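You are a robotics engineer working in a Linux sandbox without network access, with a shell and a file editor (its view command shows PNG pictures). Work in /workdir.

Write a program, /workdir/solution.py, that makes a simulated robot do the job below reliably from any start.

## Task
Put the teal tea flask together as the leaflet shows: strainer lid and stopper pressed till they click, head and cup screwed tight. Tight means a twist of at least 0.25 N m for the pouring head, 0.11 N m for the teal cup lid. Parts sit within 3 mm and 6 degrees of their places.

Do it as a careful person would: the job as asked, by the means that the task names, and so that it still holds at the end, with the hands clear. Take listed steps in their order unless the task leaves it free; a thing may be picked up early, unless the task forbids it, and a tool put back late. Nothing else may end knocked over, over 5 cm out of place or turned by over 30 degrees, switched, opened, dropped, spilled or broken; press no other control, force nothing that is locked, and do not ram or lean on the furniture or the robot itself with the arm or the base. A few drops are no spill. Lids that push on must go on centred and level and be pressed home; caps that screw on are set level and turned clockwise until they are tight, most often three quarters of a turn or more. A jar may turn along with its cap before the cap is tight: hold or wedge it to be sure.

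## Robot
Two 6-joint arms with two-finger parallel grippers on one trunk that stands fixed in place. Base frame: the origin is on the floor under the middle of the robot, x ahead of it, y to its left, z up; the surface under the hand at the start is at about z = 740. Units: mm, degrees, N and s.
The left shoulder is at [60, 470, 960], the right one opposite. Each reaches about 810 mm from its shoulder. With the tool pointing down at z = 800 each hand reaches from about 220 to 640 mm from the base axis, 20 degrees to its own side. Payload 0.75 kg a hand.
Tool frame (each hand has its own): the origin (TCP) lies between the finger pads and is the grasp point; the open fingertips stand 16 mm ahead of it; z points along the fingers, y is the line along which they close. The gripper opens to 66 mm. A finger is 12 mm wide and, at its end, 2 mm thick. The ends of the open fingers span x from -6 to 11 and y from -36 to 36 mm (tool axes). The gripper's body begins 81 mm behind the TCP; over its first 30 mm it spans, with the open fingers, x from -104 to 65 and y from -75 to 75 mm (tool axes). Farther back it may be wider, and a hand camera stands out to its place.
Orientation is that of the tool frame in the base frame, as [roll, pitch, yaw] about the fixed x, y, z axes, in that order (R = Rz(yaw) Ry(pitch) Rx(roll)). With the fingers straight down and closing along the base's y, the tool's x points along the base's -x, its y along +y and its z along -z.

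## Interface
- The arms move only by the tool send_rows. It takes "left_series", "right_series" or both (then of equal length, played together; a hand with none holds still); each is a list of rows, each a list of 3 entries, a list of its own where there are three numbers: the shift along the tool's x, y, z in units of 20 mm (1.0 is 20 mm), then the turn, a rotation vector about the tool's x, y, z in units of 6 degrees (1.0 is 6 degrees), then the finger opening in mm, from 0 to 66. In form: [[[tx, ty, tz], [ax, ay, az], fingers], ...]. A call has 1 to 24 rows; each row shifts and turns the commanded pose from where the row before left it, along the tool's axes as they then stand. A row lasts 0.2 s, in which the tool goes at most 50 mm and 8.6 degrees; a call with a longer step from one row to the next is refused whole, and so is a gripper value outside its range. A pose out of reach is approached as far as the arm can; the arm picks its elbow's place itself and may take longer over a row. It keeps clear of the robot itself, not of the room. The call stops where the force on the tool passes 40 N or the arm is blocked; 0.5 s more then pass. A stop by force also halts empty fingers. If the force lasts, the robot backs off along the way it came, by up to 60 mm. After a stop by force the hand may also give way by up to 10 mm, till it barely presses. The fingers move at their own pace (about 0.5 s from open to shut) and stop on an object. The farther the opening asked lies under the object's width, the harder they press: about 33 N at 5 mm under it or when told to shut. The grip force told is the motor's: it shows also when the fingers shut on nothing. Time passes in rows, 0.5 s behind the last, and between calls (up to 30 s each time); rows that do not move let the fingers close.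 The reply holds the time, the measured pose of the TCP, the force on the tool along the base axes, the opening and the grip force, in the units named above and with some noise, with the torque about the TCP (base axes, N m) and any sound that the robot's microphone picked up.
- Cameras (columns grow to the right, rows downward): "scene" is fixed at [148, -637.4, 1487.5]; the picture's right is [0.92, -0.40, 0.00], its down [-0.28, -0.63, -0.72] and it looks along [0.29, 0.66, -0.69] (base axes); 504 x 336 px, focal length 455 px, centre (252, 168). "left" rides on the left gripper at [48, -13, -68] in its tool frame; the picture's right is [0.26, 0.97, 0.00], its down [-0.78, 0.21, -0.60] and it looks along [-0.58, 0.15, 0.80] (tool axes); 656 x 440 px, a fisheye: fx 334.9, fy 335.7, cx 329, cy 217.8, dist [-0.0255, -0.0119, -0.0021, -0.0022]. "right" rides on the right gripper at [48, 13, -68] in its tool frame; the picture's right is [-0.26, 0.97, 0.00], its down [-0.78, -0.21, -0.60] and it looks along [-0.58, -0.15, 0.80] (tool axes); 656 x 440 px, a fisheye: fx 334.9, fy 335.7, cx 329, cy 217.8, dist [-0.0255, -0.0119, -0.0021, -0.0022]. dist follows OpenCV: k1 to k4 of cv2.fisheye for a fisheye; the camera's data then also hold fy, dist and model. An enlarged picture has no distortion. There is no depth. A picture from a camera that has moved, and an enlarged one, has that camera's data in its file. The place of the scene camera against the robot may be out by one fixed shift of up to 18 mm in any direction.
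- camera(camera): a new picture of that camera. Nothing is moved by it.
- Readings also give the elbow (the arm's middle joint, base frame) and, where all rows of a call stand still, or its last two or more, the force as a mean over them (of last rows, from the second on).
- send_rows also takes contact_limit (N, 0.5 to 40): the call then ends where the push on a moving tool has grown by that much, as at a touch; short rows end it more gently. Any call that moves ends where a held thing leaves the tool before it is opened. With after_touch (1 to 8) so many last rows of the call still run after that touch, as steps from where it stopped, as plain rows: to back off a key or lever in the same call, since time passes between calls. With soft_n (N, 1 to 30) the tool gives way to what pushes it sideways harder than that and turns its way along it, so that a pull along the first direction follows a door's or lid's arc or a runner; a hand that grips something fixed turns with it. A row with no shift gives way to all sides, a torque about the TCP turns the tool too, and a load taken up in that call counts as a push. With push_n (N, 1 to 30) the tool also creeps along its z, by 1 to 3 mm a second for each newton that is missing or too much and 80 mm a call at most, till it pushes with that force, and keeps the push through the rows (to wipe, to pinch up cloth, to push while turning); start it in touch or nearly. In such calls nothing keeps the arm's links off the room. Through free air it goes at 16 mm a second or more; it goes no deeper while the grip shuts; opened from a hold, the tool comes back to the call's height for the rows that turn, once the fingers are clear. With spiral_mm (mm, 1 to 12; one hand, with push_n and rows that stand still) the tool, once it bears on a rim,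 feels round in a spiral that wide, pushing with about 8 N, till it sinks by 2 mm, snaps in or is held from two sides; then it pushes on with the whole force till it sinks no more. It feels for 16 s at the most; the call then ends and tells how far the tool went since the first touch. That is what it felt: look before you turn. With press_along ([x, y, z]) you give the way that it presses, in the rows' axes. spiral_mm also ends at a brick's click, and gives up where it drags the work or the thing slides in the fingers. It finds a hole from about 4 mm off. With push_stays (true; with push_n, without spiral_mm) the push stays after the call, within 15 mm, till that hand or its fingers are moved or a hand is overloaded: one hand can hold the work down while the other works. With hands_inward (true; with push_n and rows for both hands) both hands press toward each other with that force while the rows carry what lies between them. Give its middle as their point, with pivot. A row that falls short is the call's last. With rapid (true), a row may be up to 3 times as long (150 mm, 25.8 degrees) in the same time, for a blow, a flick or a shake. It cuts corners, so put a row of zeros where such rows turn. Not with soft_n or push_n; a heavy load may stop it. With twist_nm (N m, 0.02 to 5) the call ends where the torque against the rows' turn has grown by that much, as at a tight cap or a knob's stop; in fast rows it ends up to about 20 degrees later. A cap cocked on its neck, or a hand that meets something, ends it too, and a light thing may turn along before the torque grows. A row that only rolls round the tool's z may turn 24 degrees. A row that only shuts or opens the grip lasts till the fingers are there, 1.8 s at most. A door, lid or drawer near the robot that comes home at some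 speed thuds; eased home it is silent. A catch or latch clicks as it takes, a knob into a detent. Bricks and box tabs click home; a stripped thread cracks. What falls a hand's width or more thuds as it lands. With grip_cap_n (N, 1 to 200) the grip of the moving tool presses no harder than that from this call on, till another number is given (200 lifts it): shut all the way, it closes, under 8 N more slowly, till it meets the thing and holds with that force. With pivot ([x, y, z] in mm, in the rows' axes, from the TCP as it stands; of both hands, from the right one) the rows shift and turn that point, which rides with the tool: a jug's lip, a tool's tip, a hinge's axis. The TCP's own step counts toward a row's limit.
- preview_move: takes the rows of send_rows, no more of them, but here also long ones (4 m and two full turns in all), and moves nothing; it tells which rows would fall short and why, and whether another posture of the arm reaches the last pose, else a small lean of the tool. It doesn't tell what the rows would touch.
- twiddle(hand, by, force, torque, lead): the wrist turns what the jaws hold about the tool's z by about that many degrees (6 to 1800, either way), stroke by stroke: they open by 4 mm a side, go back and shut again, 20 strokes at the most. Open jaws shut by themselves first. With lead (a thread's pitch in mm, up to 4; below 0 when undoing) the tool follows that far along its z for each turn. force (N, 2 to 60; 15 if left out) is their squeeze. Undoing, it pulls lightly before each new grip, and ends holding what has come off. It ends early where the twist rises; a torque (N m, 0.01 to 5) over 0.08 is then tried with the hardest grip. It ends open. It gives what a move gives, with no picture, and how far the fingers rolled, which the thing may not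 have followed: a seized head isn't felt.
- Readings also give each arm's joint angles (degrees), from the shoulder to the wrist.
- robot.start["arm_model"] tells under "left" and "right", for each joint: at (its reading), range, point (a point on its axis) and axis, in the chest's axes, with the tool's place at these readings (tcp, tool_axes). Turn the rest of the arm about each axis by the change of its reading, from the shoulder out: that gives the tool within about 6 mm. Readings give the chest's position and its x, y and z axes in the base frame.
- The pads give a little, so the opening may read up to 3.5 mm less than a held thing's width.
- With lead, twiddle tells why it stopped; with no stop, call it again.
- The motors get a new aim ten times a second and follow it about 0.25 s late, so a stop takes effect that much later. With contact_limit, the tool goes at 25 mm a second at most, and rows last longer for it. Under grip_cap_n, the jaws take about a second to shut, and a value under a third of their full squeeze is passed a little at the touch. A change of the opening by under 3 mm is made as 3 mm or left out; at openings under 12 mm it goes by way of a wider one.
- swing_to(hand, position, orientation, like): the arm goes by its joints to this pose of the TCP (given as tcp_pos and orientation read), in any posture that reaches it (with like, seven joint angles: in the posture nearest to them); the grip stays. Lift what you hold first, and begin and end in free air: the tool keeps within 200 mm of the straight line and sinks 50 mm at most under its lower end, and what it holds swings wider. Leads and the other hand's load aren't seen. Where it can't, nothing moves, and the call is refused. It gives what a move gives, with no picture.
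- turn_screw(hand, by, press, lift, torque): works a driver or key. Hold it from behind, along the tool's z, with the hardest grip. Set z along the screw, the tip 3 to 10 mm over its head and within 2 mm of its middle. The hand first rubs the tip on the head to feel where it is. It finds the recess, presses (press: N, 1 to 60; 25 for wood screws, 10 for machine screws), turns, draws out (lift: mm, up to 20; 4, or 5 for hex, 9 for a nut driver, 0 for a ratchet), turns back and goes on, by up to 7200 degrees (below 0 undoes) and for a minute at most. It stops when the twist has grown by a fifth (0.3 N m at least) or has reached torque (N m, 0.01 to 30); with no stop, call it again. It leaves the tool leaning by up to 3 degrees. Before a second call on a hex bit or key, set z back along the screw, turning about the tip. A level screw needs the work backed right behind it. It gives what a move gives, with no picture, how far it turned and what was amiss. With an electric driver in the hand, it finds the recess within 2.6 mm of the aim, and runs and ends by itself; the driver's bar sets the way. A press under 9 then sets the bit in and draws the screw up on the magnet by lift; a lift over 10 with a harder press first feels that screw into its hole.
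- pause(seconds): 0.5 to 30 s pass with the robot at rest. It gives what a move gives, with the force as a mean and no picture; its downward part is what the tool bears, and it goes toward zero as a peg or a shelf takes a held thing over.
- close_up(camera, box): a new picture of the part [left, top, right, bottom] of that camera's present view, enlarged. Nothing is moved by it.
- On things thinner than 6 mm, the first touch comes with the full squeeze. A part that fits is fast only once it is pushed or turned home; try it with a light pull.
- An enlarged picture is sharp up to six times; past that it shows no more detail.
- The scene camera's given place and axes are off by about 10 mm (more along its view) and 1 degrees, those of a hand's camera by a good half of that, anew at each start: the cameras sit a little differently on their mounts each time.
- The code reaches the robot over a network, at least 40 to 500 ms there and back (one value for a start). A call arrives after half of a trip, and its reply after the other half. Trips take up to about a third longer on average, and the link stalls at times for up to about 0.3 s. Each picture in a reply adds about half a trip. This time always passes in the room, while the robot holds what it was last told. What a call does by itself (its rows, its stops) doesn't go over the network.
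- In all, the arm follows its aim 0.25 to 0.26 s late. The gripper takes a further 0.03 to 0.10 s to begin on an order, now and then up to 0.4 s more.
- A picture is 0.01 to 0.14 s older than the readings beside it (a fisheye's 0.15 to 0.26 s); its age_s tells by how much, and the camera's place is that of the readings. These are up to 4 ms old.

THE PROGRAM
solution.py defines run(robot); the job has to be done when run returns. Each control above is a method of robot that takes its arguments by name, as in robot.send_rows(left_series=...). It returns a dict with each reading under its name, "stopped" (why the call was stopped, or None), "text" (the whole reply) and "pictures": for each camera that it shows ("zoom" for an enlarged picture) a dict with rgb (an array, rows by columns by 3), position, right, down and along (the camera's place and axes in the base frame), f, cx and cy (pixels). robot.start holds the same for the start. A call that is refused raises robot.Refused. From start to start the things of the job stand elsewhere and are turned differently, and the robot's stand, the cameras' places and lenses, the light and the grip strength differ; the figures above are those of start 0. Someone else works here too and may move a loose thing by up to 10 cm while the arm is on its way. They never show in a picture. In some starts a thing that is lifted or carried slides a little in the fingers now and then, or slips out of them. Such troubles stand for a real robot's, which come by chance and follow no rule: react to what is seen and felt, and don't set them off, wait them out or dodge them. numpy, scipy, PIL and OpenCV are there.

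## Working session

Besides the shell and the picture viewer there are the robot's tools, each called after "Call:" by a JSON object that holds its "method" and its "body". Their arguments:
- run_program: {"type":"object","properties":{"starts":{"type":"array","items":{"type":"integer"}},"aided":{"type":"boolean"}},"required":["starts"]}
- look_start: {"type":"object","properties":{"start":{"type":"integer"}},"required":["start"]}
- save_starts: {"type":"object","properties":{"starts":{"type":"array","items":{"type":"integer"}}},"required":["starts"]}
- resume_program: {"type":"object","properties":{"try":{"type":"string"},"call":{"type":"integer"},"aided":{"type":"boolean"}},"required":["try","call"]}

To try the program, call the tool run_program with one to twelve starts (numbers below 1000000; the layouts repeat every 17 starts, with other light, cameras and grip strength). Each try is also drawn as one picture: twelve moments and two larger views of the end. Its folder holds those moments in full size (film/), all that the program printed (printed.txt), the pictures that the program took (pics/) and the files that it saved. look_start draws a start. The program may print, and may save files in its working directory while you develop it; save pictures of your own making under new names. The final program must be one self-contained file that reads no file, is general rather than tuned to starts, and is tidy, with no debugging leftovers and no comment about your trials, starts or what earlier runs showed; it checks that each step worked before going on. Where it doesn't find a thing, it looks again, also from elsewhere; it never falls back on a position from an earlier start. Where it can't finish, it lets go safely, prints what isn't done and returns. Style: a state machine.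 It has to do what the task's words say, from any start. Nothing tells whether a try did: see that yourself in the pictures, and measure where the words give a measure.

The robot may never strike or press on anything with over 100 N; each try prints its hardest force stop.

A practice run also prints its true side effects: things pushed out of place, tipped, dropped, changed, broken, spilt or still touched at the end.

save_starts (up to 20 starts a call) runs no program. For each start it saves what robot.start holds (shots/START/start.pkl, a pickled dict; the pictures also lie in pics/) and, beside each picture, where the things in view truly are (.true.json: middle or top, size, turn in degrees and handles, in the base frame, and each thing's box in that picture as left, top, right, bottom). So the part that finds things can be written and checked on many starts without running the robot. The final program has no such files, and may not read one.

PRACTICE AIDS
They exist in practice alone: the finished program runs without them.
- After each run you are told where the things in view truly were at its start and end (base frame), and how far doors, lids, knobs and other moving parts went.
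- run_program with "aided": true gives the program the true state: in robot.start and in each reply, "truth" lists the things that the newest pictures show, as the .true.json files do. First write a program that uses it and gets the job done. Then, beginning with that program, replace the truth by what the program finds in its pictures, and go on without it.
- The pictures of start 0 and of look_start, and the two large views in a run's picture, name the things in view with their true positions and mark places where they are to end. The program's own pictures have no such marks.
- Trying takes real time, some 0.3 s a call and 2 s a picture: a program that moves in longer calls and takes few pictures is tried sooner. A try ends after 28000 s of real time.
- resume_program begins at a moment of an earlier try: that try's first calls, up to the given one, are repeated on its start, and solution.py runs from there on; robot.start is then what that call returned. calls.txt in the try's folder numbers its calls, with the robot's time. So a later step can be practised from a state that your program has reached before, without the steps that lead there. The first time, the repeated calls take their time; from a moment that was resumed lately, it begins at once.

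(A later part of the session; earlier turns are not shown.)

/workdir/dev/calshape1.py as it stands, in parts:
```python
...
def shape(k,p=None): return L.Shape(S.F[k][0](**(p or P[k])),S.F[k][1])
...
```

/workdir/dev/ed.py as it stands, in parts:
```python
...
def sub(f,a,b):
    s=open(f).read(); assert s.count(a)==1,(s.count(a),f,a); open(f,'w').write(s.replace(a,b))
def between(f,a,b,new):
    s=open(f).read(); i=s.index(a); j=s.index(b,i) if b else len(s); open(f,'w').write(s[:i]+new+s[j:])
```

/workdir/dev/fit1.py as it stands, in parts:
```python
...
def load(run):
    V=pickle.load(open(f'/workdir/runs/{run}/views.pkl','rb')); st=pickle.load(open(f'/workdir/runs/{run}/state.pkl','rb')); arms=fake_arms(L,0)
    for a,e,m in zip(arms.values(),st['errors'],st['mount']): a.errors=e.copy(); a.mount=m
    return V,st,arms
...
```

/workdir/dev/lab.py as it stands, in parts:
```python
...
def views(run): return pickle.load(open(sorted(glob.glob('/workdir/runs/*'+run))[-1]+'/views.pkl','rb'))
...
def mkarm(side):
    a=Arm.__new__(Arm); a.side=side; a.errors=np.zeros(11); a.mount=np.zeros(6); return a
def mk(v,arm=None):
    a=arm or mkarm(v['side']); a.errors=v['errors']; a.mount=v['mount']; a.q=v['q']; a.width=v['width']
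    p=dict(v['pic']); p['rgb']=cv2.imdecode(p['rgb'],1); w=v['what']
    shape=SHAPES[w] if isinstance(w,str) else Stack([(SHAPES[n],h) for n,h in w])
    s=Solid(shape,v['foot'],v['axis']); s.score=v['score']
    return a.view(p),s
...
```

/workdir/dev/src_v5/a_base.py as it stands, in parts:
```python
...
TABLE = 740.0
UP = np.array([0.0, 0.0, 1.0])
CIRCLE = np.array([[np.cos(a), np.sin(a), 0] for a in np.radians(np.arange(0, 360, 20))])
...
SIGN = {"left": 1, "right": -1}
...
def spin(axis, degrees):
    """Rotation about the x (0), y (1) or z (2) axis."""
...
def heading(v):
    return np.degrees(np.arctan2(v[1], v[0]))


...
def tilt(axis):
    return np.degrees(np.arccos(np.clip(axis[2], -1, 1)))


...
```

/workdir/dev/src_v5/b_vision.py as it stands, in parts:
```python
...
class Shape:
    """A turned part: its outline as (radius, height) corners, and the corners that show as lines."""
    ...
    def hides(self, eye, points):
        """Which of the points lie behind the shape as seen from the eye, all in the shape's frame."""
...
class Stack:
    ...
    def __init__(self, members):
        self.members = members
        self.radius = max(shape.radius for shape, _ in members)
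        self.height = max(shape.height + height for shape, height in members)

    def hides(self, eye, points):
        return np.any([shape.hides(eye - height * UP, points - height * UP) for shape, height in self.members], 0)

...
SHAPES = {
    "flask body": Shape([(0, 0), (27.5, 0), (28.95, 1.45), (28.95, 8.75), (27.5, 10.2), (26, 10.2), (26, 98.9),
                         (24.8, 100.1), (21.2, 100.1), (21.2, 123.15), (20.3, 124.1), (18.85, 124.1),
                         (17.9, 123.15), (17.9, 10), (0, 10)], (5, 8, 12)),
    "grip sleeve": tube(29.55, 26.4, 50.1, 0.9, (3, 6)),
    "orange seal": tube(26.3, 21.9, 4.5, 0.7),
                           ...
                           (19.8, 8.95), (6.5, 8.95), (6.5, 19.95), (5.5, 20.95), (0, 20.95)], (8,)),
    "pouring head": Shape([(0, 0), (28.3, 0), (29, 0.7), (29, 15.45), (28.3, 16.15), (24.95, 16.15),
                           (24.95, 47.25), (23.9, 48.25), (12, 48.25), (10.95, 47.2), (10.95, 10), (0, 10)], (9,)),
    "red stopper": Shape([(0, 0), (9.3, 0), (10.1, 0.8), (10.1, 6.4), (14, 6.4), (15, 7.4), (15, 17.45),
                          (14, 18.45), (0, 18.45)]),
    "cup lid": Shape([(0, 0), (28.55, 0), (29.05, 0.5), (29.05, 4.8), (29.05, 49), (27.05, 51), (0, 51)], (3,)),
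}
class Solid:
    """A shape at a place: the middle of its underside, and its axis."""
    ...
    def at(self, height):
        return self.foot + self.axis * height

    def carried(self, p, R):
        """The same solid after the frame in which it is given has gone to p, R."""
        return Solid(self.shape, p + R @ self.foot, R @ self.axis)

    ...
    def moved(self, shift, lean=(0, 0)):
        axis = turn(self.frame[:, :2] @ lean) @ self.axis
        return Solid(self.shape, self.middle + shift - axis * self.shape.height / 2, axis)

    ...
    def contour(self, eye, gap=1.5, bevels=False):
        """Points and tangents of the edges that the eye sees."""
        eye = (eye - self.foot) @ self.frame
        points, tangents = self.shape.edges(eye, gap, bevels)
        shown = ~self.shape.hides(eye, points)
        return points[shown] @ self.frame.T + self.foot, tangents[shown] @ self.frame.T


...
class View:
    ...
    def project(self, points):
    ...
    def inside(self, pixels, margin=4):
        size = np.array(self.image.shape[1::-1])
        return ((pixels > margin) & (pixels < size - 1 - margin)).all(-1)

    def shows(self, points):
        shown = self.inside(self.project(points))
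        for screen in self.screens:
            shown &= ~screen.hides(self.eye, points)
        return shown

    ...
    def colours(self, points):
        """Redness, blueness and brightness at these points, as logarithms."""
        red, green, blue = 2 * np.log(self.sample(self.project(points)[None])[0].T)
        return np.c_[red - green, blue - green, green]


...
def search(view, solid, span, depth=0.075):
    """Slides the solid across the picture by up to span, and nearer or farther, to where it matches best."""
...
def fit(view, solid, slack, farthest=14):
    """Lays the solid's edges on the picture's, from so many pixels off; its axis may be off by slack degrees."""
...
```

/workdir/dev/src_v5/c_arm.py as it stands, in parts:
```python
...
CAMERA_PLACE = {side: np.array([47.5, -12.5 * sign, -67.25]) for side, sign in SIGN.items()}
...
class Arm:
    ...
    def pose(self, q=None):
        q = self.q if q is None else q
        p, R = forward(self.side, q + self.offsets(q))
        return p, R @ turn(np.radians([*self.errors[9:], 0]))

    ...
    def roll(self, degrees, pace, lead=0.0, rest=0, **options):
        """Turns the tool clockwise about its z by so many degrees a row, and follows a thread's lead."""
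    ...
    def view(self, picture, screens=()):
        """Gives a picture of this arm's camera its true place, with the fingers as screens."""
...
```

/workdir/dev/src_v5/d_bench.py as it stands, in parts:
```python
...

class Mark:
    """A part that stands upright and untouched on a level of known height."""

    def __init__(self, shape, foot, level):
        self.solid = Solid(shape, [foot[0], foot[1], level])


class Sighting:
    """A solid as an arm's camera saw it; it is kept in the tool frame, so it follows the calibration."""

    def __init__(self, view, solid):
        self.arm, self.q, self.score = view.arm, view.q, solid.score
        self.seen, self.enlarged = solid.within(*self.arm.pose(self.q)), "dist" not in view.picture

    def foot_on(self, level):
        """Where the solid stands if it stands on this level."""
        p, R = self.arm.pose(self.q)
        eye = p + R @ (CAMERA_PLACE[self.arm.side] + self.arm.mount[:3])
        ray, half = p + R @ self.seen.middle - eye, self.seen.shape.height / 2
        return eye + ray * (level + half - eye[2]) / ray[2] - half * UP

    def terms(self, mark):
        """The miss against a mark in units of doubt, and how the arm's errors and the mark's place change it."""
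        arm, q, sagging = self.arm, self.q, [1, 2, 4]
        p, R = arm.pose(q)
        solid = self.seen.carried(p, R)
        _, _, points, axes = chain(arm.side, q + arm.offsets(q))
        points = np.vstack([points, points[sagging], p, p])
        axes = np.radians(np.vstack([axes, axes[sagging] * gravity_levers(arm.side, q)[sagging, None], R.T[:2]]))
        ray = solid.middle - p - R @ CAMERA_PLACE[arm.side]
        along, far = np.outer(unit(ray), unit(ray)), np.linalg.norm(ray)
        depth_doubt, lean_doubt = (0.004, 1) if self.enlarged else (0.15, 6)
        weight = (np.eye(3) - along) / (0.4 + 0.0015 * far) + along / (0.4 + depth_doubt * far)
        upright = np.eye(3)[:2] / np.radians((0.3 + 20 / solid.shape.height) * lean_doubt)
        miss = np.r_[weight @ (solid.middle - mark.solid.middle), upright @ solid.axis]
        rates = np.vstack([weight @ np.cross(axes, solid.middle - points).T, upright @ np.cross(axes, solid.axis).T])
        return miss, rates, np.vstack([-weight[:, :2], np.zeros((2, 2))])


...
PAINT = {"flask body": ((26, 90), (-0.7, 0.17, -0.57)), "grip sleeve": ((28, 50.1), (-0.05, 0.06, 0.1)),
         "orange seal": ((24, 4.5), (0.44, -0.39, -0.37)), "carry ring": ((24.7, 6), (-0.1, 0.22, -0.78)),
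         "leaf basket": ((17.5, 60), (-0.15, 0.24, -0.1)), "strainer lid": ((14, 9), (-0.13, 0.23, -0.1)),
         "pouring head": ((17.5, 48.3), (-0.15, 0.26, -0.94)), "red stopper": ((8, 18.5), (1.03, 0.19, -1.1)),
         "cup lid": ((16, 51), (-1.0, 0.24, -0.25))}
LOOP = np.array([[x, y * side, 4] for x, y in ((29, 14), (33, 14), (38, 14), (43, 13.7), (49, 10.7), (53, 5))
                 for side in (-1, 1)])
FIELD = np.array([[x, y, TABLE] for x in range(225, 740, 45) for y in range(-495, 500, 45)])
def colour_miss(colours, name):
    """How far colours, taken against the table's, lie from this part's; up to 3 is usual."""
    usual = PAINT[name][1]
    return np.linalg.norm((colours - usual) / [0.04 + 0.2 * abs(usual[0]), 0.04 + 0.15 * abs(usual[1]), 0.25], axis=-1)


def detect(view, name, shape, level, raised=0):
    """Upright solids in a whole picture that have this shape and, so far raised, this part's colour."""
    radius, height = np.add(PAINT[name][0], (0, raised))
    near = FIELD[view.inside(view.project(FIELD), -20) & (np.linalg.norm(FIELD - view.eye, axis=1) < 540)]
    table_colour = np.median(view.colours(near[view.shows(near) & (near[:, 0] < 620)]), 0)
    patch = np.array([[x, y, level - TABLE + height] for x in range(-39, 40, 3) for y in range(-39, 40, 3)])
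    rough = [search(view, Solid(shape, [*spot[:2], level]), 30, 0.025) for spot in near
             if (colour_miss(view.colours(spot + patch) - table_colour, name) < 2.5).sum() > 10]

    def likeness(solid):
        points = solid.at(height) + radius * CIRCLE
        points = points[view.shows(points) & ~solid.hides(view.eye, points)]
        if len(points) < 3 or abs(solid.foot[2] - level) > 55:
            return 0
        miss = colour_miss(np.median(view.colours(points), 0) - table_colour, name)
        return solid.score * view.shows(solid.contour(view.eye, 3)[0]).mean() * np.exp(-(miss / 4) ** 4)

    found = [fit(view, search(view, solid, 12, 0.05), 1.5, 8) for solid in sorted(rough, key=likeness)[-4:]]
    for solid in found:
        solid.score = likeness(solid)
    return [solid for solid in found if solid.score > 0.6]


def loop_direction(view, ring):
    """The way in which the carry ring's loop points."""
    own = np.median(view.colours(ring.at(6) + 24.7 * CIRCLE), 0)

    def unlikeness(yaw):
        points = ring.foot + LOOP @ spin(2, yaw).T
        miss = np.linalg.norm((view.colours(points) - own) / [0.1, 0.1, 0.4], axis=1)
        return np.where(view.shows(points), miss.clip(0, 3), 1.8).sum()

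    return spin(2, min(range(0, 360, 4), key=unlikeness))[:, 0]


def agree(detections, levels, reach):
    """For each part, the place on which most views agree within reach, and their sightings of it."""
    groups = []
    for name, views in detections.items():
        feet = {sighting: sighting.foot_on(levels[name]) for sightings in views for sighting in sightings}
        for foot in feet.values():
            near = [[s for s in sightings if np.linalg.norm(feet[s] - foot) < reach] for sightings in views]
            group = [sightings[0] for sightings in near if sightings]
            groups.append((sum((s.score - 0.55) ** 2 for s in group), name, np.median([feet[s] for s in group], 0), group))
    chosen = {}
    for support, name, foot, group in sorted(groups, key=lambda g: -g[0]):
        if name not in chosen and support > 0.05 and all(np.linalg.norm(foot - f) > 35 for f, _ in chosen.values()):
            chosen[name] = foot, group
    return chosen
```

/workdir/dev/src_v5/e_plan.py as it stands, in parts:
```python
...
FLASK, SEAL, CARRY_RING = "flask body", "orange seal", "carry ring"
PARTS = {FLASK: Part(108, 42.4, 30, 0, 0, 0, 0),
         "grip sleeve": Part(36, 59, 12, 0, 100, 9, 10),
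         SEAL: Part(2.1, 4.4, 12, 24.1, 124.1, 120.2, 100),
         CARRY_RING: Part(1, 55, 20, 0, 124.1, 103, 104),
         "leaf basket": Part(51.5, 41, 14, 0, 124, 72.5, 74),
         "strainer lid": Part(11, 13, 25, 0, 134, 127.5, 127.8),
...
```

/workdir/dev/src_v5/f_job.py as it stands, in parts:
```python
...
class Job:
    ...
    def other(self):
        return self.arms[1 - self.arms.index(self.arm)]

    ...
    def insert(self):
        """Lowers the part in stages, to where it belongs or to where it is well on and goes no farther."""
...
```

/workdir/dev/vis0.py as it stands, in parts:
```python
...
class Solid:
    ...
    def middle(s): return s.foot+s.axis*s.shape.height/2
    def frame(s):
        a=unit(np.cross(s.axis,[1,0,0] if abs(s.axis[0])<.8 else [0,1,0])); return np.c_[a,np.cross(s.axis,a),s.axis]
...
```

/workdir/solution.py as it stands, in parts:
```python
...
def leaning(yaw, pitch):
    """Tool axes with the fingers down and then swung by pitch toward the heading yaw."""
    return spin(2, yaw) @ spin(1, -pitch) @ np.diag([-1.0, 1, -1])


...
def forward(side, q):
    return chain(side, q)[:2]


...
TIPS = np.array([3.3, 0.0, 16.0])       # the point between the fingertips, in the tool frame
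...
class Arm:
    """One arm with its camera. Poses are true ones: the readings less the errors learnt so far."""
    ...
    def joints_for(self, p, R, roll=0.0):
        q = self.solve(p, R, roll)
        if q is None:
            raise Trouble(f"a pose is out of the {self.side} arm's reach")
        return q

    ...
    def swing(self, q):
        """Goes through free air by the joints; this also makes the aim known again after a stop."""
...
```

View /tmp/a.png

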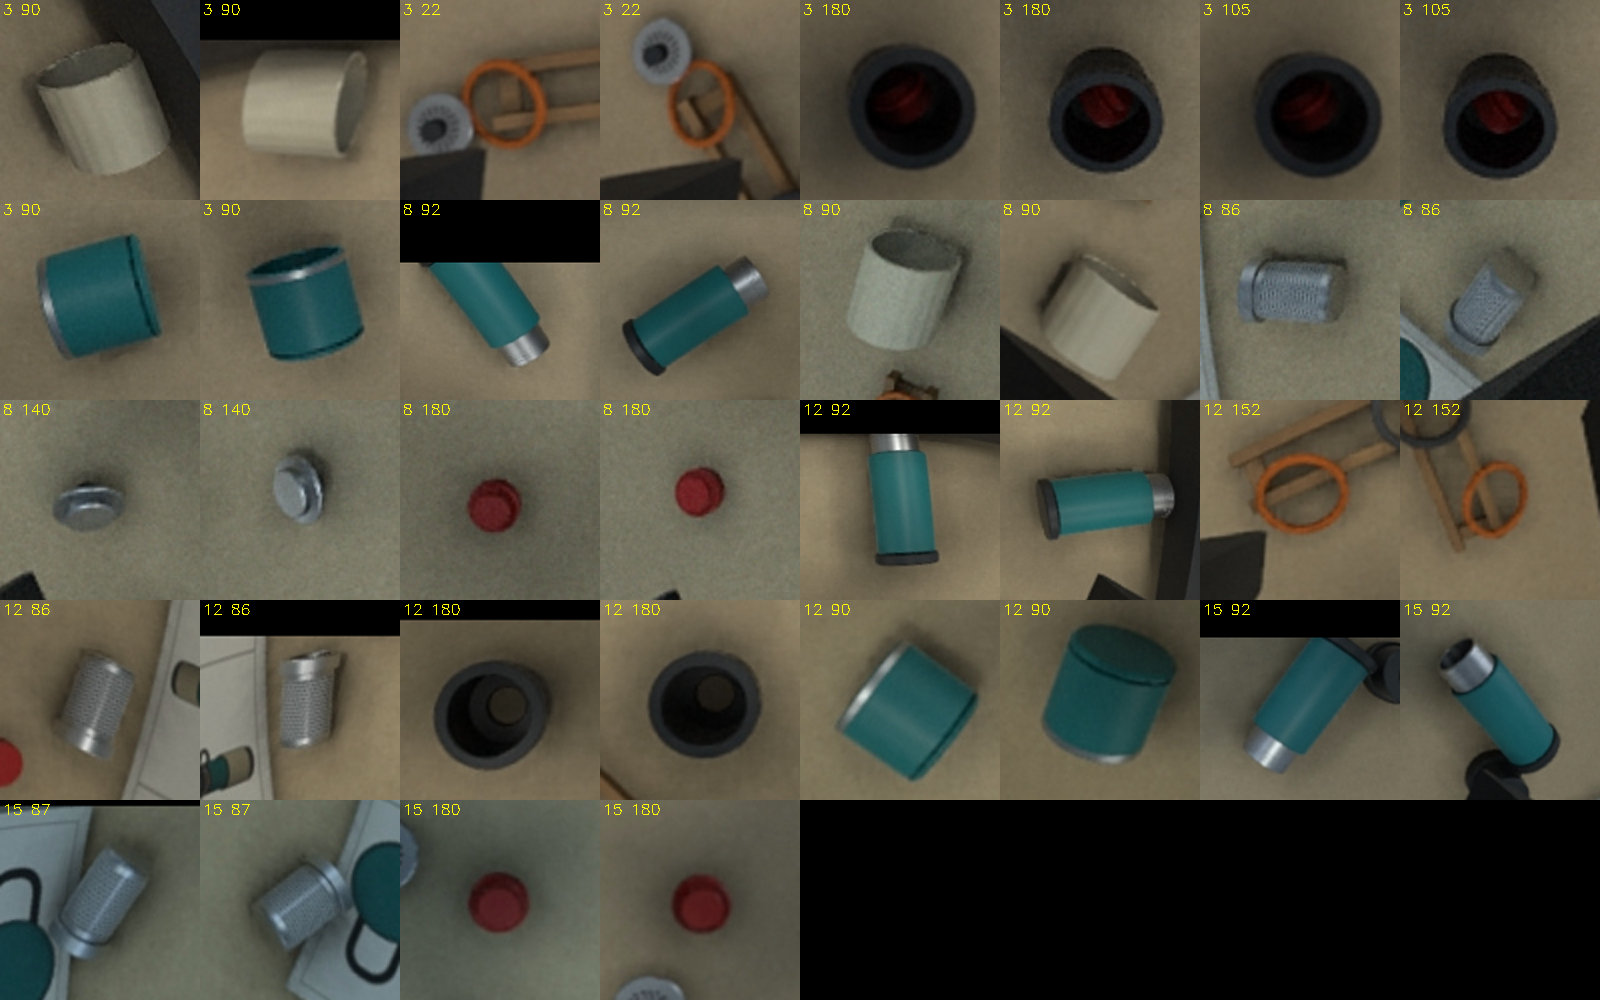

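```bash
cd /workdir && cat dev/ed.py && python3 - <<'E'
import sys; sys.path.insert(0,'dev')
from ed import *
sub(b_,'''    "pouring head": Shape([(0, 0), (28.3, 0), (29, 0.7), (29, 15.45), (28.3, 16.15), (24.95, 16.15),
                           (24.95, 47.25), (23.9, 48.25), (12, 48.25), (10.95, 47.2), (10.95, 10), (0, 10)], (9,)),''',
'''    "pouring head": Shape([(21.6, 0), (28.3, 0), (29, 0.7), (29, 15.45), (28.3, 16.15), (24.95, 16.15), (24.95, 47.25),
                           (23.9, 48.25), (12, 48.25), (10.95, 47.2), (10.95, 42), (21.6, 42)], (9,)),''')
sub(b_,'''Shape([(0, 0), (28.55, 0), (29.05, 0.5), (29.05, 4.8), (29.05, 49), (27.05, 51), (0, 51)], (3,)),''',
'''Shape([(25.5, 0), (28.55, 0), (29.05, 0.5), (29.05, 4.8), (29.05, 49), (27.05, 51), (0, 51),
                      (0, 48), (25.5, 48)], (3,)),''')
sub(b_,'''        self.radius = max(shape.radius for shape, _ in members)
        self.height = max(shape.height + height for shape, height in members)
''','''        self.outline = np.vstack([shape.outline + (0, height) for shape, height in members])
        self.radius, self.height = self.outline.max(0)
''')
sub(b_,'''    def carried(self, p, R):
        """The same''','''    def extent(self, way):
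        """How far the solid reaches this way from its middle."""
        along = way @ self.axis
        return ((self.shape.outline - (0, self.shape.height / 2)) @ (np.linalg.norm(way - along * self.axis), along)).max()

    def resting(self, spot, level):
        """The same solid with its middle over this spot and its lowest point on this level."""
        return self.moved(np.r_[spot[:2], level + self.extent(-UP)] - self.middle)

    def carried(self, p, R):
        """The same''')
E
cat > dev/fall0.py <<'E'
import sys; sys.path.insert(0,'/workdir/dev')
from lab import *
NAME={'teal flask body':FLASK,'teal cup lid':'cup lid'}
def truth(run):
    T=pickle.load(open(sorted(glob.glob('/workdir/runs/*'+run))[-1]+'/truth.pkl','rb')); return {NAME.get(t['name'],t['name']):t for t in T}
E
python3 - <<'E'
import sys; sys.path.insert(0,'/workdir/dev')
from fall0 import *
WA={FLASK:(26,60),'grip sleeve':(29.55,25),SEAL:(26.3,2.2),CARRY_RING:(27.6,3),'leaf basket':(16.75,30),'strainer lid':(8,0),'pouring head':(24.95,31),'red stopper':(15,12),'cup lid':(29.05,28)}
ims=[]
for run in ('035_start3','035_start8','035_start12','035_start15'):
    V=[mk(v)[0] for v in views(run)]
    for name,t in truth(run).items():
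        if t.get('tilt',0)<5: continue
        c=np.array(t['centre']); sh=SHAPES[name]; best=[]
        W=[v for v in V if v.inside(v.project(c)[0],30) and v.shows(c+25*CIRCLE).all() and np.linalg.norm(v.eye-c)<520]
        tot={}
        for tl in {t['tilt'],0,180-t['tilt']}:
          for yaw in range(0,360,15) if tl%180 else [0]:
            ax=spin(2,yaw)@spin(1,tl)@UP; s=Solid(sh,[0,0,0],ax); s=s.moved(c-s.middle)
            tot[tl,yaw]=np.mean([search(v,s,12,0.025).score for v in W]),s
        k=max(tot,key=lambda k:tot[k][0]); s=tot[k][1]
        opp=max(v[0] for kk,v in tot.items() if v[1].axis@s.axis<0.5) if any(v[1].axis@s.axis<0.5 for v in tot.values()) else 0
        F=[fit(v,search(v,s,12,0.05),6,8) for v in W]
        cols=[]
        for v,f in zip(W,F):
            near = FIELD[v.inside(v.project(FIELD), -20) & (np.linalg.norm(FIELD - v.eye, axis=1) < 540)]
            tc = np.median(v.colours(near[v.shows(near) & (near[:, 0] < 620)]), 0); row=[]
            for r,h in (PAINT[name][0],WA[name]):
                pts=f.at(h)+r*CIRCLE@f.frame.T; pts=pts[v.shows(pts)&~f.hides(v.eye,pts)]
                row.append(round(float(colour_miss(np.median(v.colours(pts),0)-tc,name)),1) if len(pts)>2 else None)
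            cols.append(tuple(row))
        print(run[9:],name,t['tilt'],k,'%.2f opp %.2f up %.2f'%(tot[k][0],opp,tot[0,0][0]),np.array([f.score for f in F]),cols)
E
```

```text
a_='/workdir/src/a_base.py'; b_='/workdir/src/b_vision.py'; c='/workdir/src/c_arm.py'; d='/workdir/src/d_bench.py'; e='/workdir/src/e_plan.py'; f='/workdir/src/f_job.py'
def sub(f,a,b):
    s=open(f).read(); assert s.count(a)==1,(s.count(a),f,a); open(f,'w').write(s.replace(a,b))
def between(f,a,b,new):
    s=open(f).read(); i=s.index(a); j=s.index(b,i) if b else len(s); open(f,'w').write(s[:i]+new+s[j:])
3 grip sleeve 90 (90, 75) 0.51 opp 0.51 up 0.36 [0.83 0.88 0.96 0.91 0.93 0.93] [(1.6, 0.3), (1.4, 0.2), (None, 0.3), (None, 0.5), (None, 0.2), (None, 0.2)]
3 orange seal 22 (22, 330) 0.55 opp 0.55 up 0.45 [0.97 0.93 0.97 0.94 0.88 0.84] [(0.9, 0.5), (0.9, 1.0), (1.0, 0.9), (0.6, 0.4), (0.5, 0.8), (1.5, 1.0)]
3 pouring head 180 (180, 0) 0.65 opp 0.48 up 0.48 [0.82 0.85 0.85 0.97 0.95 0.86] [(None, 2.9), (None, 2.6), (None, None), (None, 3.9), (None, 3.6), (None, 3.4)]
3 red stopper 105 (0, 0) 0.43 opp 0.39 up 0.43 [0.68 0.66 0.86 0.75 0.69 0.78] [(6.4, 2.7), (5.2, 2.1), (5.5, 5.9), (7.0, 4.4), (7.2, 3.7), (4.3, 4.8)]
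3 cup lid 90 (90, 90) 0.69 opp 0.62 up 0.38 [0.98 0.92 0.98] [(None, 0.7), (1.7, 1.0), (1.7, 0.4)]
8 flask body 92 (92, 120) 0.62 opp 0.40 up 0.25 [0.96 1.   0.99 0.98] [(1.4, 1.4), (1.5, 1.7), (1.6, 1.7), (1.9, 1.9)]
8 grip sleeve 90 (90, 300) 0.47 opp 0.44 up 0.32 [0.87 0.94 0.94 0.92 0.73 0.98] [(None, 0.4), (None, 0.5), (None, 0.5), (None, 0.2), (2.2, 0.3), (None, 0.2)]
8 leaf basket 86 (94, 0) 0.40 opp 0.36 up 0.30 [0.79 0.67 0.95 0.8  0.76] [(None, 0.7), (None, 0.7), (None, 0.6), (None, 0.6), (None, 0.6)]
8 strainer lid 140 (140, 240) 0.49 opp 0.42 up 0.36 [1.   0.91 0.89 0.92 0.84 0.98 0.78 0.97 0.91] [(None, 0.6), (None, 0.6), (None, 0.4), (None, 1.5), (None, 1.7), (None, 2.6), (None, 1.9), (None, 1.5), (None, 2.3)]
8 red stopper 180 (0, 0) 0.78 opp 0.70 up 0.78 [1. 1. 1.] [(0.3, 3.1), (0.6, 3.3), (0.6, 2.8)]
12 flask body 92 (92, 180) 0.48 opp 0.40 up 0.12 [0.98 1.  ] [(1.5, 1.7), (1.3, 1.5)]
12 orange seal 152 (28, 30) 0.60 opp 0.60 up 0.44 [0.97 1.   1.   0.96 0.95] [(0.4, 0.7), (0.7, 1.2), (0.6, 0.4), (0.8, 1.2), (1.2, 1.0)]
12 leaf basket 86 (94, 255) 0.42 opp 0.40 up 0.25 [0.73 0.75 0.94 0.83 0.81] [(None, 0.8), (None, 1.0), (3.3, 0.9), (3.3, 0.8), (3.3, 0.8)]
12 pouring head 180 (180, 0) 0.69 opp 0.49 up 0.49 [0.92 1.   0.9  0.98 0.91] [(None, 3.2), (None, None), (None, 3.4), (None, None), (None, 3.7)]
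12 cup lid 90 (90, 195) 0.63 opp 0.57 up 0.45 [0.99 0.98 0.95 0.96 0.97 0.99] [(None, 1.2), (None, 0.9), (3.6, 1.0), (3.5, 0.8), (None, 0.8), (3.0, 0.8)]
15 flask body 92 (92, 180) 0.51 opp 0.40 up 0.21 [0.93 0.96 0.97 0.98 0.91 0.91 0.89 0.97] [(1.5, 1.7), (1.6, 1.8), (1.5, 1.6), (1.4, 1.4), (1.6, 1.7), (0.9, 0.9), (1.0, 1.2), (1.1, 1.5)]
15 leaf basket 87 (93, 45) 0.42 opp 0.36 up 0.28 [0.95 0.87 0.73 0.76 0.8  0.8  0.86] [(2.8, 0.6), (None, 0.9), (None, 0.7), (None, 0.6), (None, 0.6), (None, 0.6), (None, 0.8)]
15 red stopper 180 (0, 0) 0.76 opp 0.69 up 0.76 [1. 1. 1. 1. 1. 1.] [(1.1, 2.7), (1.1, 2.9), (0.8, 2.3), (1.2, 3.2), (1.5, 3.1), (0.6, 2.8)]
```

```bash
cd /workdir && python3 - <<'E'
import sys; sys.path.insert(0,'dev')
from ed import *
between(d,'class Mark:','class Sighting','''class Mark:
    """A part that rests untouched on a level of known height; most often it stands upright."""

    def __init__(self, solid, level):
        axis = solid.axis if 10 < tilt(solid.axis) < 170 else UP * np.sign(solid.axis[2])
        self.solid = Solid(solid.shape, solid.foot, axis).resting(solid.middle, level)


''')
between(d,'    def foot_on(self, level):','    def terms','''    def on(self, level):
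        """The solid where it must be if it rests on this level."""
        p, R = self.arm.pose(self.q)
        eye, solid = p + R @ (CAMERA_PLACE[self.arm.side] + self.arm.mount[:3]), self.seen.carried(p, R)
        ray, height = solid.middle - eye, Mark(solid, level).solid.middle[2]
        return Mark(solid.moved(ray * (height - solid.middle[2]) / ray[2]), level).solid

''')
sub(d,'''LOOP = np''','''# The tilts at which a part may come to rest when it has fallen.
FALLS = {"flask body": (92, 180), "grip sleeve": (90,), "orange seal": (20, 40), "carry ring": (20, 40),
         "leaf basket": (86, 180), "strainer lid": (140, 180), "pouring head": (97, 180), "red stopper": (90, 180),
         "cup lid": (90, 180)}
LOOP = np''')
between(d,'def detect(','def loop_direction','''def fallen_axes(name):
    return [spin(2, yaw) @ spin(1, angle) @ UP for angle in FALLS[name] for yaw in range(0, 360, 20 if angle < 180 else 360)]


def detect(view, name, shape, level, raised=0, axes=(UP,)):
    """Solids in a whole picture that have this shape, one of these axes and, so far raised, this part's colour."""
    paint = np.add(PAINT[name][0], (0, raised))
    near = FIELD[view.inside(view.project(FIELD), -20) & (np.linalg.norm(FIELD - view.eye, axis=1) < 540)]
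    table_colour = np.median(view.colours(near[view.shows(near) & (near[:, 0] < 620)]), 0)
    upright = tilt(axes[0]) == 0
    height = paint[1] if upright else shape.radius
    patch = np.array([[x, y, level - TABLE + height] for x in range(-39, 40, 3) for y in range(-39, 40, 3)])
    rough = [search(view, Solid(shape, spot, axis).resting(spot, level), 30, 0.025) for spot in near
             if (colour_miss(view.colours(spot + patch) - table_colour, name) < 2.5).sum() > 10 for axis in axes]

    def likeness(solid):
        miss = np.inf
        for radius, height in [paint] if upright else (shape.outline + np.roll(shape.outline, 1, 0)) / 2:
            points = solid.at(height) + radius * CIRCLE @ solid.frame.T
            points = points[view.shows(points) & ~solid.hides(view.eye, points)]
            if len(points) > 2 and abs(solid.middle[2] - solid.extent(-UP) - level) < 55:
                miss = min(miss, colour_miss(np.median(view.colours(points), 0) - table_colour, name))
        return solid.score * view.shows(solid.contour(view.eye, 3)[0]).mean() * np.exp(-(miss / 4) ** 4)

    rough = sorted(sorted(rough, key=lambda solid: solid.score)[-60:], key=likeness)[-4:]
    found = [fit(view, search(view, solid, 12, 0.05), 1.5 if upright else 6, 8) for solid in rough]
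    for solid in found:
        solid.score = likeness(solid)
    return [solid for solid in found if solid.score > 0.6]


''')
between(d,'def agree(',None,'''def agree(detections, levels, reach):
    """For each part, the pose on which most views agree within reach, and their sightings of it."""
    groups = []
    for name, views in detections.items():
        solids = {sighting: sighting.on(levels[name]) for sightings in views for sighting in sightings}
        for solid in solids.values():
            near = [[s for s in sightings if np.linalg.norm(solids[s].middle - solid.middle) < reach
                     and solids[s].axis @ solid.axis > 0.96] for sightings in views]
            group = [sightings[0] for sightings in near if sightings]
            foot, axis = np.median([[solids[s].foot, solids[s].axis] for s in group], 0)
            groups.append((sum((s.score - 0.55) ** 2 for s in group), name, Solid(solid.shape, foot, axis), group))
    chosen = {}
    for support, name, solid, group in sorted(groups, key=lambda g: -g[0]):
        apart = all(np.linalg.norm((solid.middle - other.middle)[:2]) > 35 for other, _ in chosen.values())
        if name not in chosen and support > 0.05 and apart:
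            chosen[name] = solid, group
    return chosen
''')
E
cat > dev/fall1.py <<'E'
from fall0 import *
from multiprocessing import Pool
def job(a):
    run,name,t=a; cv2.setNumThreads(1)
    VV=[v for v in views(run) if 'dist' in v['pic']][-14:]; arms={s:mkarm(s) for s in SIGN}; V=[mk(v,arms[v['side']])[0] for v in VV]
    t0=time.process_time(); det={name:[]}; lev={name:TABLE}
    for v in V:
        f=detect(v,name,SHAPES[name],TABLE)+detect(v,name,SHAPES[name],TABLE,0,fallen_axes(name))
        det[name].append([Sighting(v,s) for s in sorted(f,key=lambda s:-s.score)])
    ch=agree(det,lev,12); t0=time.process_time()-t0
    if name not in ch: return '%s %s MISSING t%d'%(run,name,t.get('tilt',0))
    s,g=ch[name]
    return '%s %s true t%d found t%.0f y%.0f miss %s n=%d %s  %.0fs'%(run,name,t.get('tilt',0),tilt(s.axis),heading(s.axis),s.middle-t['centre'],len(g),np.array([x.score for x in g]),t0)
J=[(run,name,t) for run in ('035_start3','035_start8','035_start12','035_start15') for name,t in truth(run).items() if name in PARTS and (t.get('tilt',0)>5 or len(sys.argv)>1)]
J+=[('036_start61','cup lid',dict(centre=[496,-379,765],tilt=180)),('036_start60','cup lid',dict(centre=[212,135,768],tilt=90)),('036_start51',SEAL,dict(centre=[354,144,754])),('036_start55','leaf basket',dict(centre=[620,19,770]))]
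with Pool(4) as P:
    for r in P.imap(job,J): print(r,flush=True)
E
nproc; cd dev && time OMP_NUM_THREADS=1 OPENBLAS_NUM_THREADS=1 python3 fall1.py
```

```text
2
035_start3 grip sleeve true t90 found t91 y78 miss [0.44 2.26 0.76] n=5 [0.89 0.96 0.92 0.93 0.93]  146s
035_start3 orange seal true t22 found t23 y-34 miss [ 1.22  1.57 -0.19] n=7 [0.97 0.95 0.92 0.97 0.9  0.9  0.85]  12s
035_start3 pouring head true t180 found t180 y0 miss [-0.05  2.05  0.12] n=7 [0.89 0.82 0.84 0.85 0.97 0.85 0.86]  59s
035_start3 red stopper true t105 found t89 y37 miss [ 1.79 -4.87 -1.96] n=1 [0.8]  5s
035_start3 cup lid true t90 found t0 y0 miss [ 49.62 271.82  -3.5 ] n=8 [0.65 0.74 0.74 0.65 0.79 0.78 0.79 0.77]  26s
035_start8 flask body true t92 found t92 y121 miss [ 9.36 -4.12  0.35] n=6 [0.84 0.91 0.98 0.75 0.96 0.6 ]  32s
035_start8 grip sleeve true t90 found t89 y115 miss [ 6.04 -5.66 -0.06] n=3 [0.87 0.77 0.9 ]  140s
035_start8 leaf basket true t86 found t85 y-3 miss [ 4.6  -7.56  0.01] n=5 [0.86 0.9  0.93 0.79 0.71]  38s
035_start8 strainer lid true t140 found t140 y-117 miss [ 6.65 -4.86 -0.31] n=7 [1.   0.97 0.98 0.91 0.91 0.79 0.97]  38s
035_start8 red stopper true t180 found t0 y0 miss [-1.26 -4.24  0.23] n=3 [1. 1. 1.]  3s
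035_start12 flask body true t92 found t93 y-175 miss [-4.72 -0.38  0.7 ] n=2 [0.97 0.85]  30s
035_start12 orange seal true t152 found t25 y38 miss [-4.08 -0.58 -0.95] n=7 [0.96 0.67 1.   1.   0.89 0.91 0.95]  9s
035_start12 leaf basket true t86 found t89 y-106 miss [-6.41 -2.22  1.05] n=5 [0.81 0.83 0.93 0.73 0.8 ]  35s
035_start12 pouring head true t180 found t180 y0 miss [-4.4  -0.52  0.12] n=6 [0.91 0.61 1.   0.89 0.98 0.92]  56s
035_start12 cup lid true t90 found t89 y-165 miss [-6.19 -0.59  0.51] n=7 [0.94 0.95 0.87 0.97 0.81 0.98 0.98]  18s
035_start15 flask body true t92 found t93 y-177 miss [ 1.66 -2.56  0.92] n=8 [0.96 0.91 0.96 0.96 0.79 0.9  0.89 0.96]  40s
035_start15 leaf basket true t87 found t87 y58 miss [-6.18 -7.12  0.57] n=3 [0.91 0.74 0.76]  35s
035_start15 red stopper true t180 found t0 y0 miss [ 2.38 -1.23  0.23] n=6 [0.99 0.99 1.   0.99 0.98 1.  ]  7s
036_start61 cup lid true t180 found t180 y0 miss [0.74 3.84 0.5 ] n=4 [0.78 0.89 0.95 0.9 ]  18s
036_start60 cup lid true t90 found t90 y-125 miss [-0.08  1.03  1.12] n=4 [0.92 0.75 0.8  0.92]  15s
036_start51 orange seal true t0 found t0 y0 miss [ -2.79  -0.47 -11.75] n=8 [0.96 1.   1.   0.97 0.95 1.   0.95 0.6 ]  14s
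036_start55 leaf basket true t0 found t0 y0 miss [-1.02 -3.02 -0.08] n=6 [0.66 0.9  0.96 0.88 0.94 0.89]  33s
real	7m2.718s
user	13m22.650s
sys	0m9.042s
```

```bash
cd /workdir && cat dev/build.py; cat > dev/expM.py <<'E'
def run(robot):
    arm=Arm(robot,"left"); arm.swing(arm.joints_for(np.array([300,200,900.]),leaning(0,0)))
    p0,R0=forward("left",arm.aim); first=True
    for y in (130,330):
      for z,yaw,pitch in ((775,0,0),(775,-90,0),(775,-170,0),(775,-45,0),(775,-170,30),(775,0,-30),(775,-90,40),(755,-90,0),(820,-90,0),(860,-90,0),(900,-90,0)):
        R=leaning(yaw,pitch); p=np.array([240,y,z])-R@TIPS
        rows=[[(R0.T@(p-p0)/20).tolist(),(Rotation.from_matrix(R0.T@R).as_rotvec(degrees=True)/6).tolist(),66]]+[[(R.T@[-4,0,0]/20).tolist(),[0,0,0],66]]*23
        try: t=robot.preview_move(left_series=rows)["text"]
        except robot.Refused as r: t="REF "+str(r)
        print(y,z,yaw,pitch,t[:420 if first else 150].replace("\n"," | ")); first=False
E
cp -r src /tmp/src_new && rm -rf src && cp -r dev/src_v5 src && python3 dev/build.py dev/devlog.py dev/expM.py; rm -rf src && cp -r /tmp/src_new src; tail -5 solution.py | cut -c1-100
```

```text
import sys,glob
# usage: build.py [extra files...]  (dev build) | build.py final
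args=sys.argv[1:]
final=args==['final']
fs=sorted(glob.glob('/workdir/src/[a-y]_*.py'))
if not final and args and args[0].startswith('upto='): fs=[f for f in fs if f.split('/')[-1][0]<=args[0][5]]; args=args[1:]
s=''.join(open(f).read() for f in fs+([] if final else args))
if final: s=''.join(l for l in s.splitlines(True) if not l.rstrip().endswith('#D'))
open('/workdir/solution.py','w').write(s.rstrip()+'\n')
compile(s,'solution.py','exec')
        R=leaning(yaw,pitch); p=np.array([240,y,z])-R@TIPS
        rows=[[(R0.T@(p-p0)/20).tolist(),(Rotation.from_matrix(R0.T@R).as_rotvec(degrees=True)/6).to
        try: t=robot.preview_move(left_series=rows)["text"]
        except robot.Refused as r: t="REF "+str(r)
        print(y,z,yaw,pitch,t[:420 if first else 150].replace("\n"," | ")); first=False
```

Call:
{"method": "run_program", "body": {"starts": [0]}}

```text
start 0: the program ran to its end; ended at 12 s after 23 calls; force stops 0; side effects: none; picture: runs/037_start0/film.png
truly, at the start (base frame, mm): teal flask body middle [337.0, 57.0, 802.0], turned -6.0 degrees; grip sleeve middle [463.0, 205.0, 765.0], turned 173.0 degrees; orange seal middle [350.0, 140.0, 754.0], turned -88.0 degrees; carry ring middle [347.0, 240.0, 755.0], turned 92.0 degrees; leaf basket middle [549.0, -13.0, 770.0], turned 101.0 degrees; strainer lid middle [515.0, 114.0, 750.0], turned -171.0 degrees; pouring head middle [443.0, -157.0, 764.0], turned 158.0 degrees; red stopper middle [493.0, -246.0, 749.0], turned -60.0 degrees; teal cup lid middle [417.0, -57.0, 765.0], turned 156.0 degrees; ring rest middle [348.0, 195.0, 746.0], turned -88.0 degrees
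truly, at the end (base frame, mm): teal flask body middle [337.0, 57.0, 802.0], turned -6.0 degrees; grip sleeve middle [463.0, 205.0, 765.0], turned 173.0 degrees; orange seal middle [350.0, 140.0, 754.0], turned -88.0 degrees; carry ring middle [347.0, 240.0, 755.0], turned 92.0 degrees; leaf basket middle [549.0, -13.0, 770.0], turned 101.0 degrees; strainer lid middle [515.0, 114.0, 750.0], turned -171.0 degrees; pouring head middle [443.0, -157.0, 764.0], turned 158.0 degrees; red stopper middle [493.0, -246.0, 749.0], turned -60.0 degrees; teal cup lid middle [417.0, -57.0, 765.0], turned 156.0 degrees; ring rest middle [348.0, 195.0, 746.0], turned -88.0 degrees
row 4: the arm would meet the robot's bo
130 775 -170 30 left hand would fall short: row 15, 16, 17, 18, 19, 20, 21, 22, 23, 24 (row 15: the arm would meet the robot's body; short by 6.0 mm and 0.0 degrees; 
130 775 0 -30 left hand would fall short: row 16, 17, 18, 19, 20, 21, 22, 23, 24 (row 16: the arm would meet the robot's body; short by 4.0 mm and 0.0 degrees; no c
130 775 -90 40 left hand would fall short: row 2, 3, 4, 5, 6, 7, 8, 9, 10, 11, 12, 13, 14, 15, 16, 17, 18, 19, 20, 21, 22, 23, 24 (row 2: the arm would meet the robo
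130 755 -90 0 left hand would fall short: row 3, 4, 5, 6, 7, 8, 9, 10, 11, 12, 13, 14, 15, 16, 17, 18, 19, 20, 21, 22, 23, 24 (row 3: the arm would meet the robot's
130 820 -90 0 left hand would fall short: row 7, 8, 9, 10, 11, 12, 13, 14, 15, 16, 17, 18, 19, 20, 21, 22, 23, 24 (row 7: the arm would meet the robot's body; short
130 860 -90 0 every row is in reach
130 900 -90 0 every row is in reach
330 775 0 0 left hand would fall short: row 12, 13, 14, 15, 16, 17, 18, 19, 20, 21, 22, 23, 24 (row 12: the arm would meet the robot's body; short by 4.0 mm and 0
330 775 -90 0 left hand would fall short: row 3, 4, 5, 6, 7, 8, 9, 10, 11, 12, 13, 14, 15, 16, 17, 18, 19, 20, 21, 22, 23, 24 (row 3: the arm would meet the robot's
330 775 -170 0 left hand would fall short: row 9, 10, 11, 12, 13, 14, 15, 16, 17, 18, 19, 20, 21, 22, 23, 24 (row 9: the arm would meet the robot's body; short by 7.
330 775 -45 0 left hand would fall short: row 4, 5, 6, 7, 8, 9, 10, 11, 12, 13, 14, 15, 16, 17, 18, 19, 20, 21, 22, 23, 24 (row 4: the arm would meet the robot's bo
330 775 -170 30 left hand would fall short: row 15, 16, 17, 18, 19, 20, 21, 22, 23, 24 (row 15: the arm would meet the robot's body; short by 6.0 mm and 0.0 degrees; 
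330 775 0 -30 left hand would fall short: row 16, 17, 18, 19, 20, 21, 22, 23, 24 (row 16: the arm would meet the robot's body; short by 4.0 mm and 0.0 degrees; no c
330 775 -90 40 left hand would fall short: row 1, 2, 3, 4, 5, 6, 7, 8, 9, 10, 11, 12, 13, 14, 15, 16, 17, 18, 19, 20, 21, 22, 23, 24 (row 1: the arm would meet the r
330 755 -90 0 left hand would fall short: row 3, 4, 5, 6, 7, 8, 9, 10, 11, 12, 13, 14, 15, 16, 17, 18, 19, 20, 21, 22, 23, 24 (row 3: the arm would meet the robot's
330 820 -90 0 left hand would fall short: row 7, 8, 9, 10, 11, 12, 13, 14, 15, 16, 17, 18, 19, 20, 21, 22, 23, 24 (row 7: the arm would meet the robot's body; short
330 860 -90 0 every row is in reach
330 900 -90 0 every row is in reach
```

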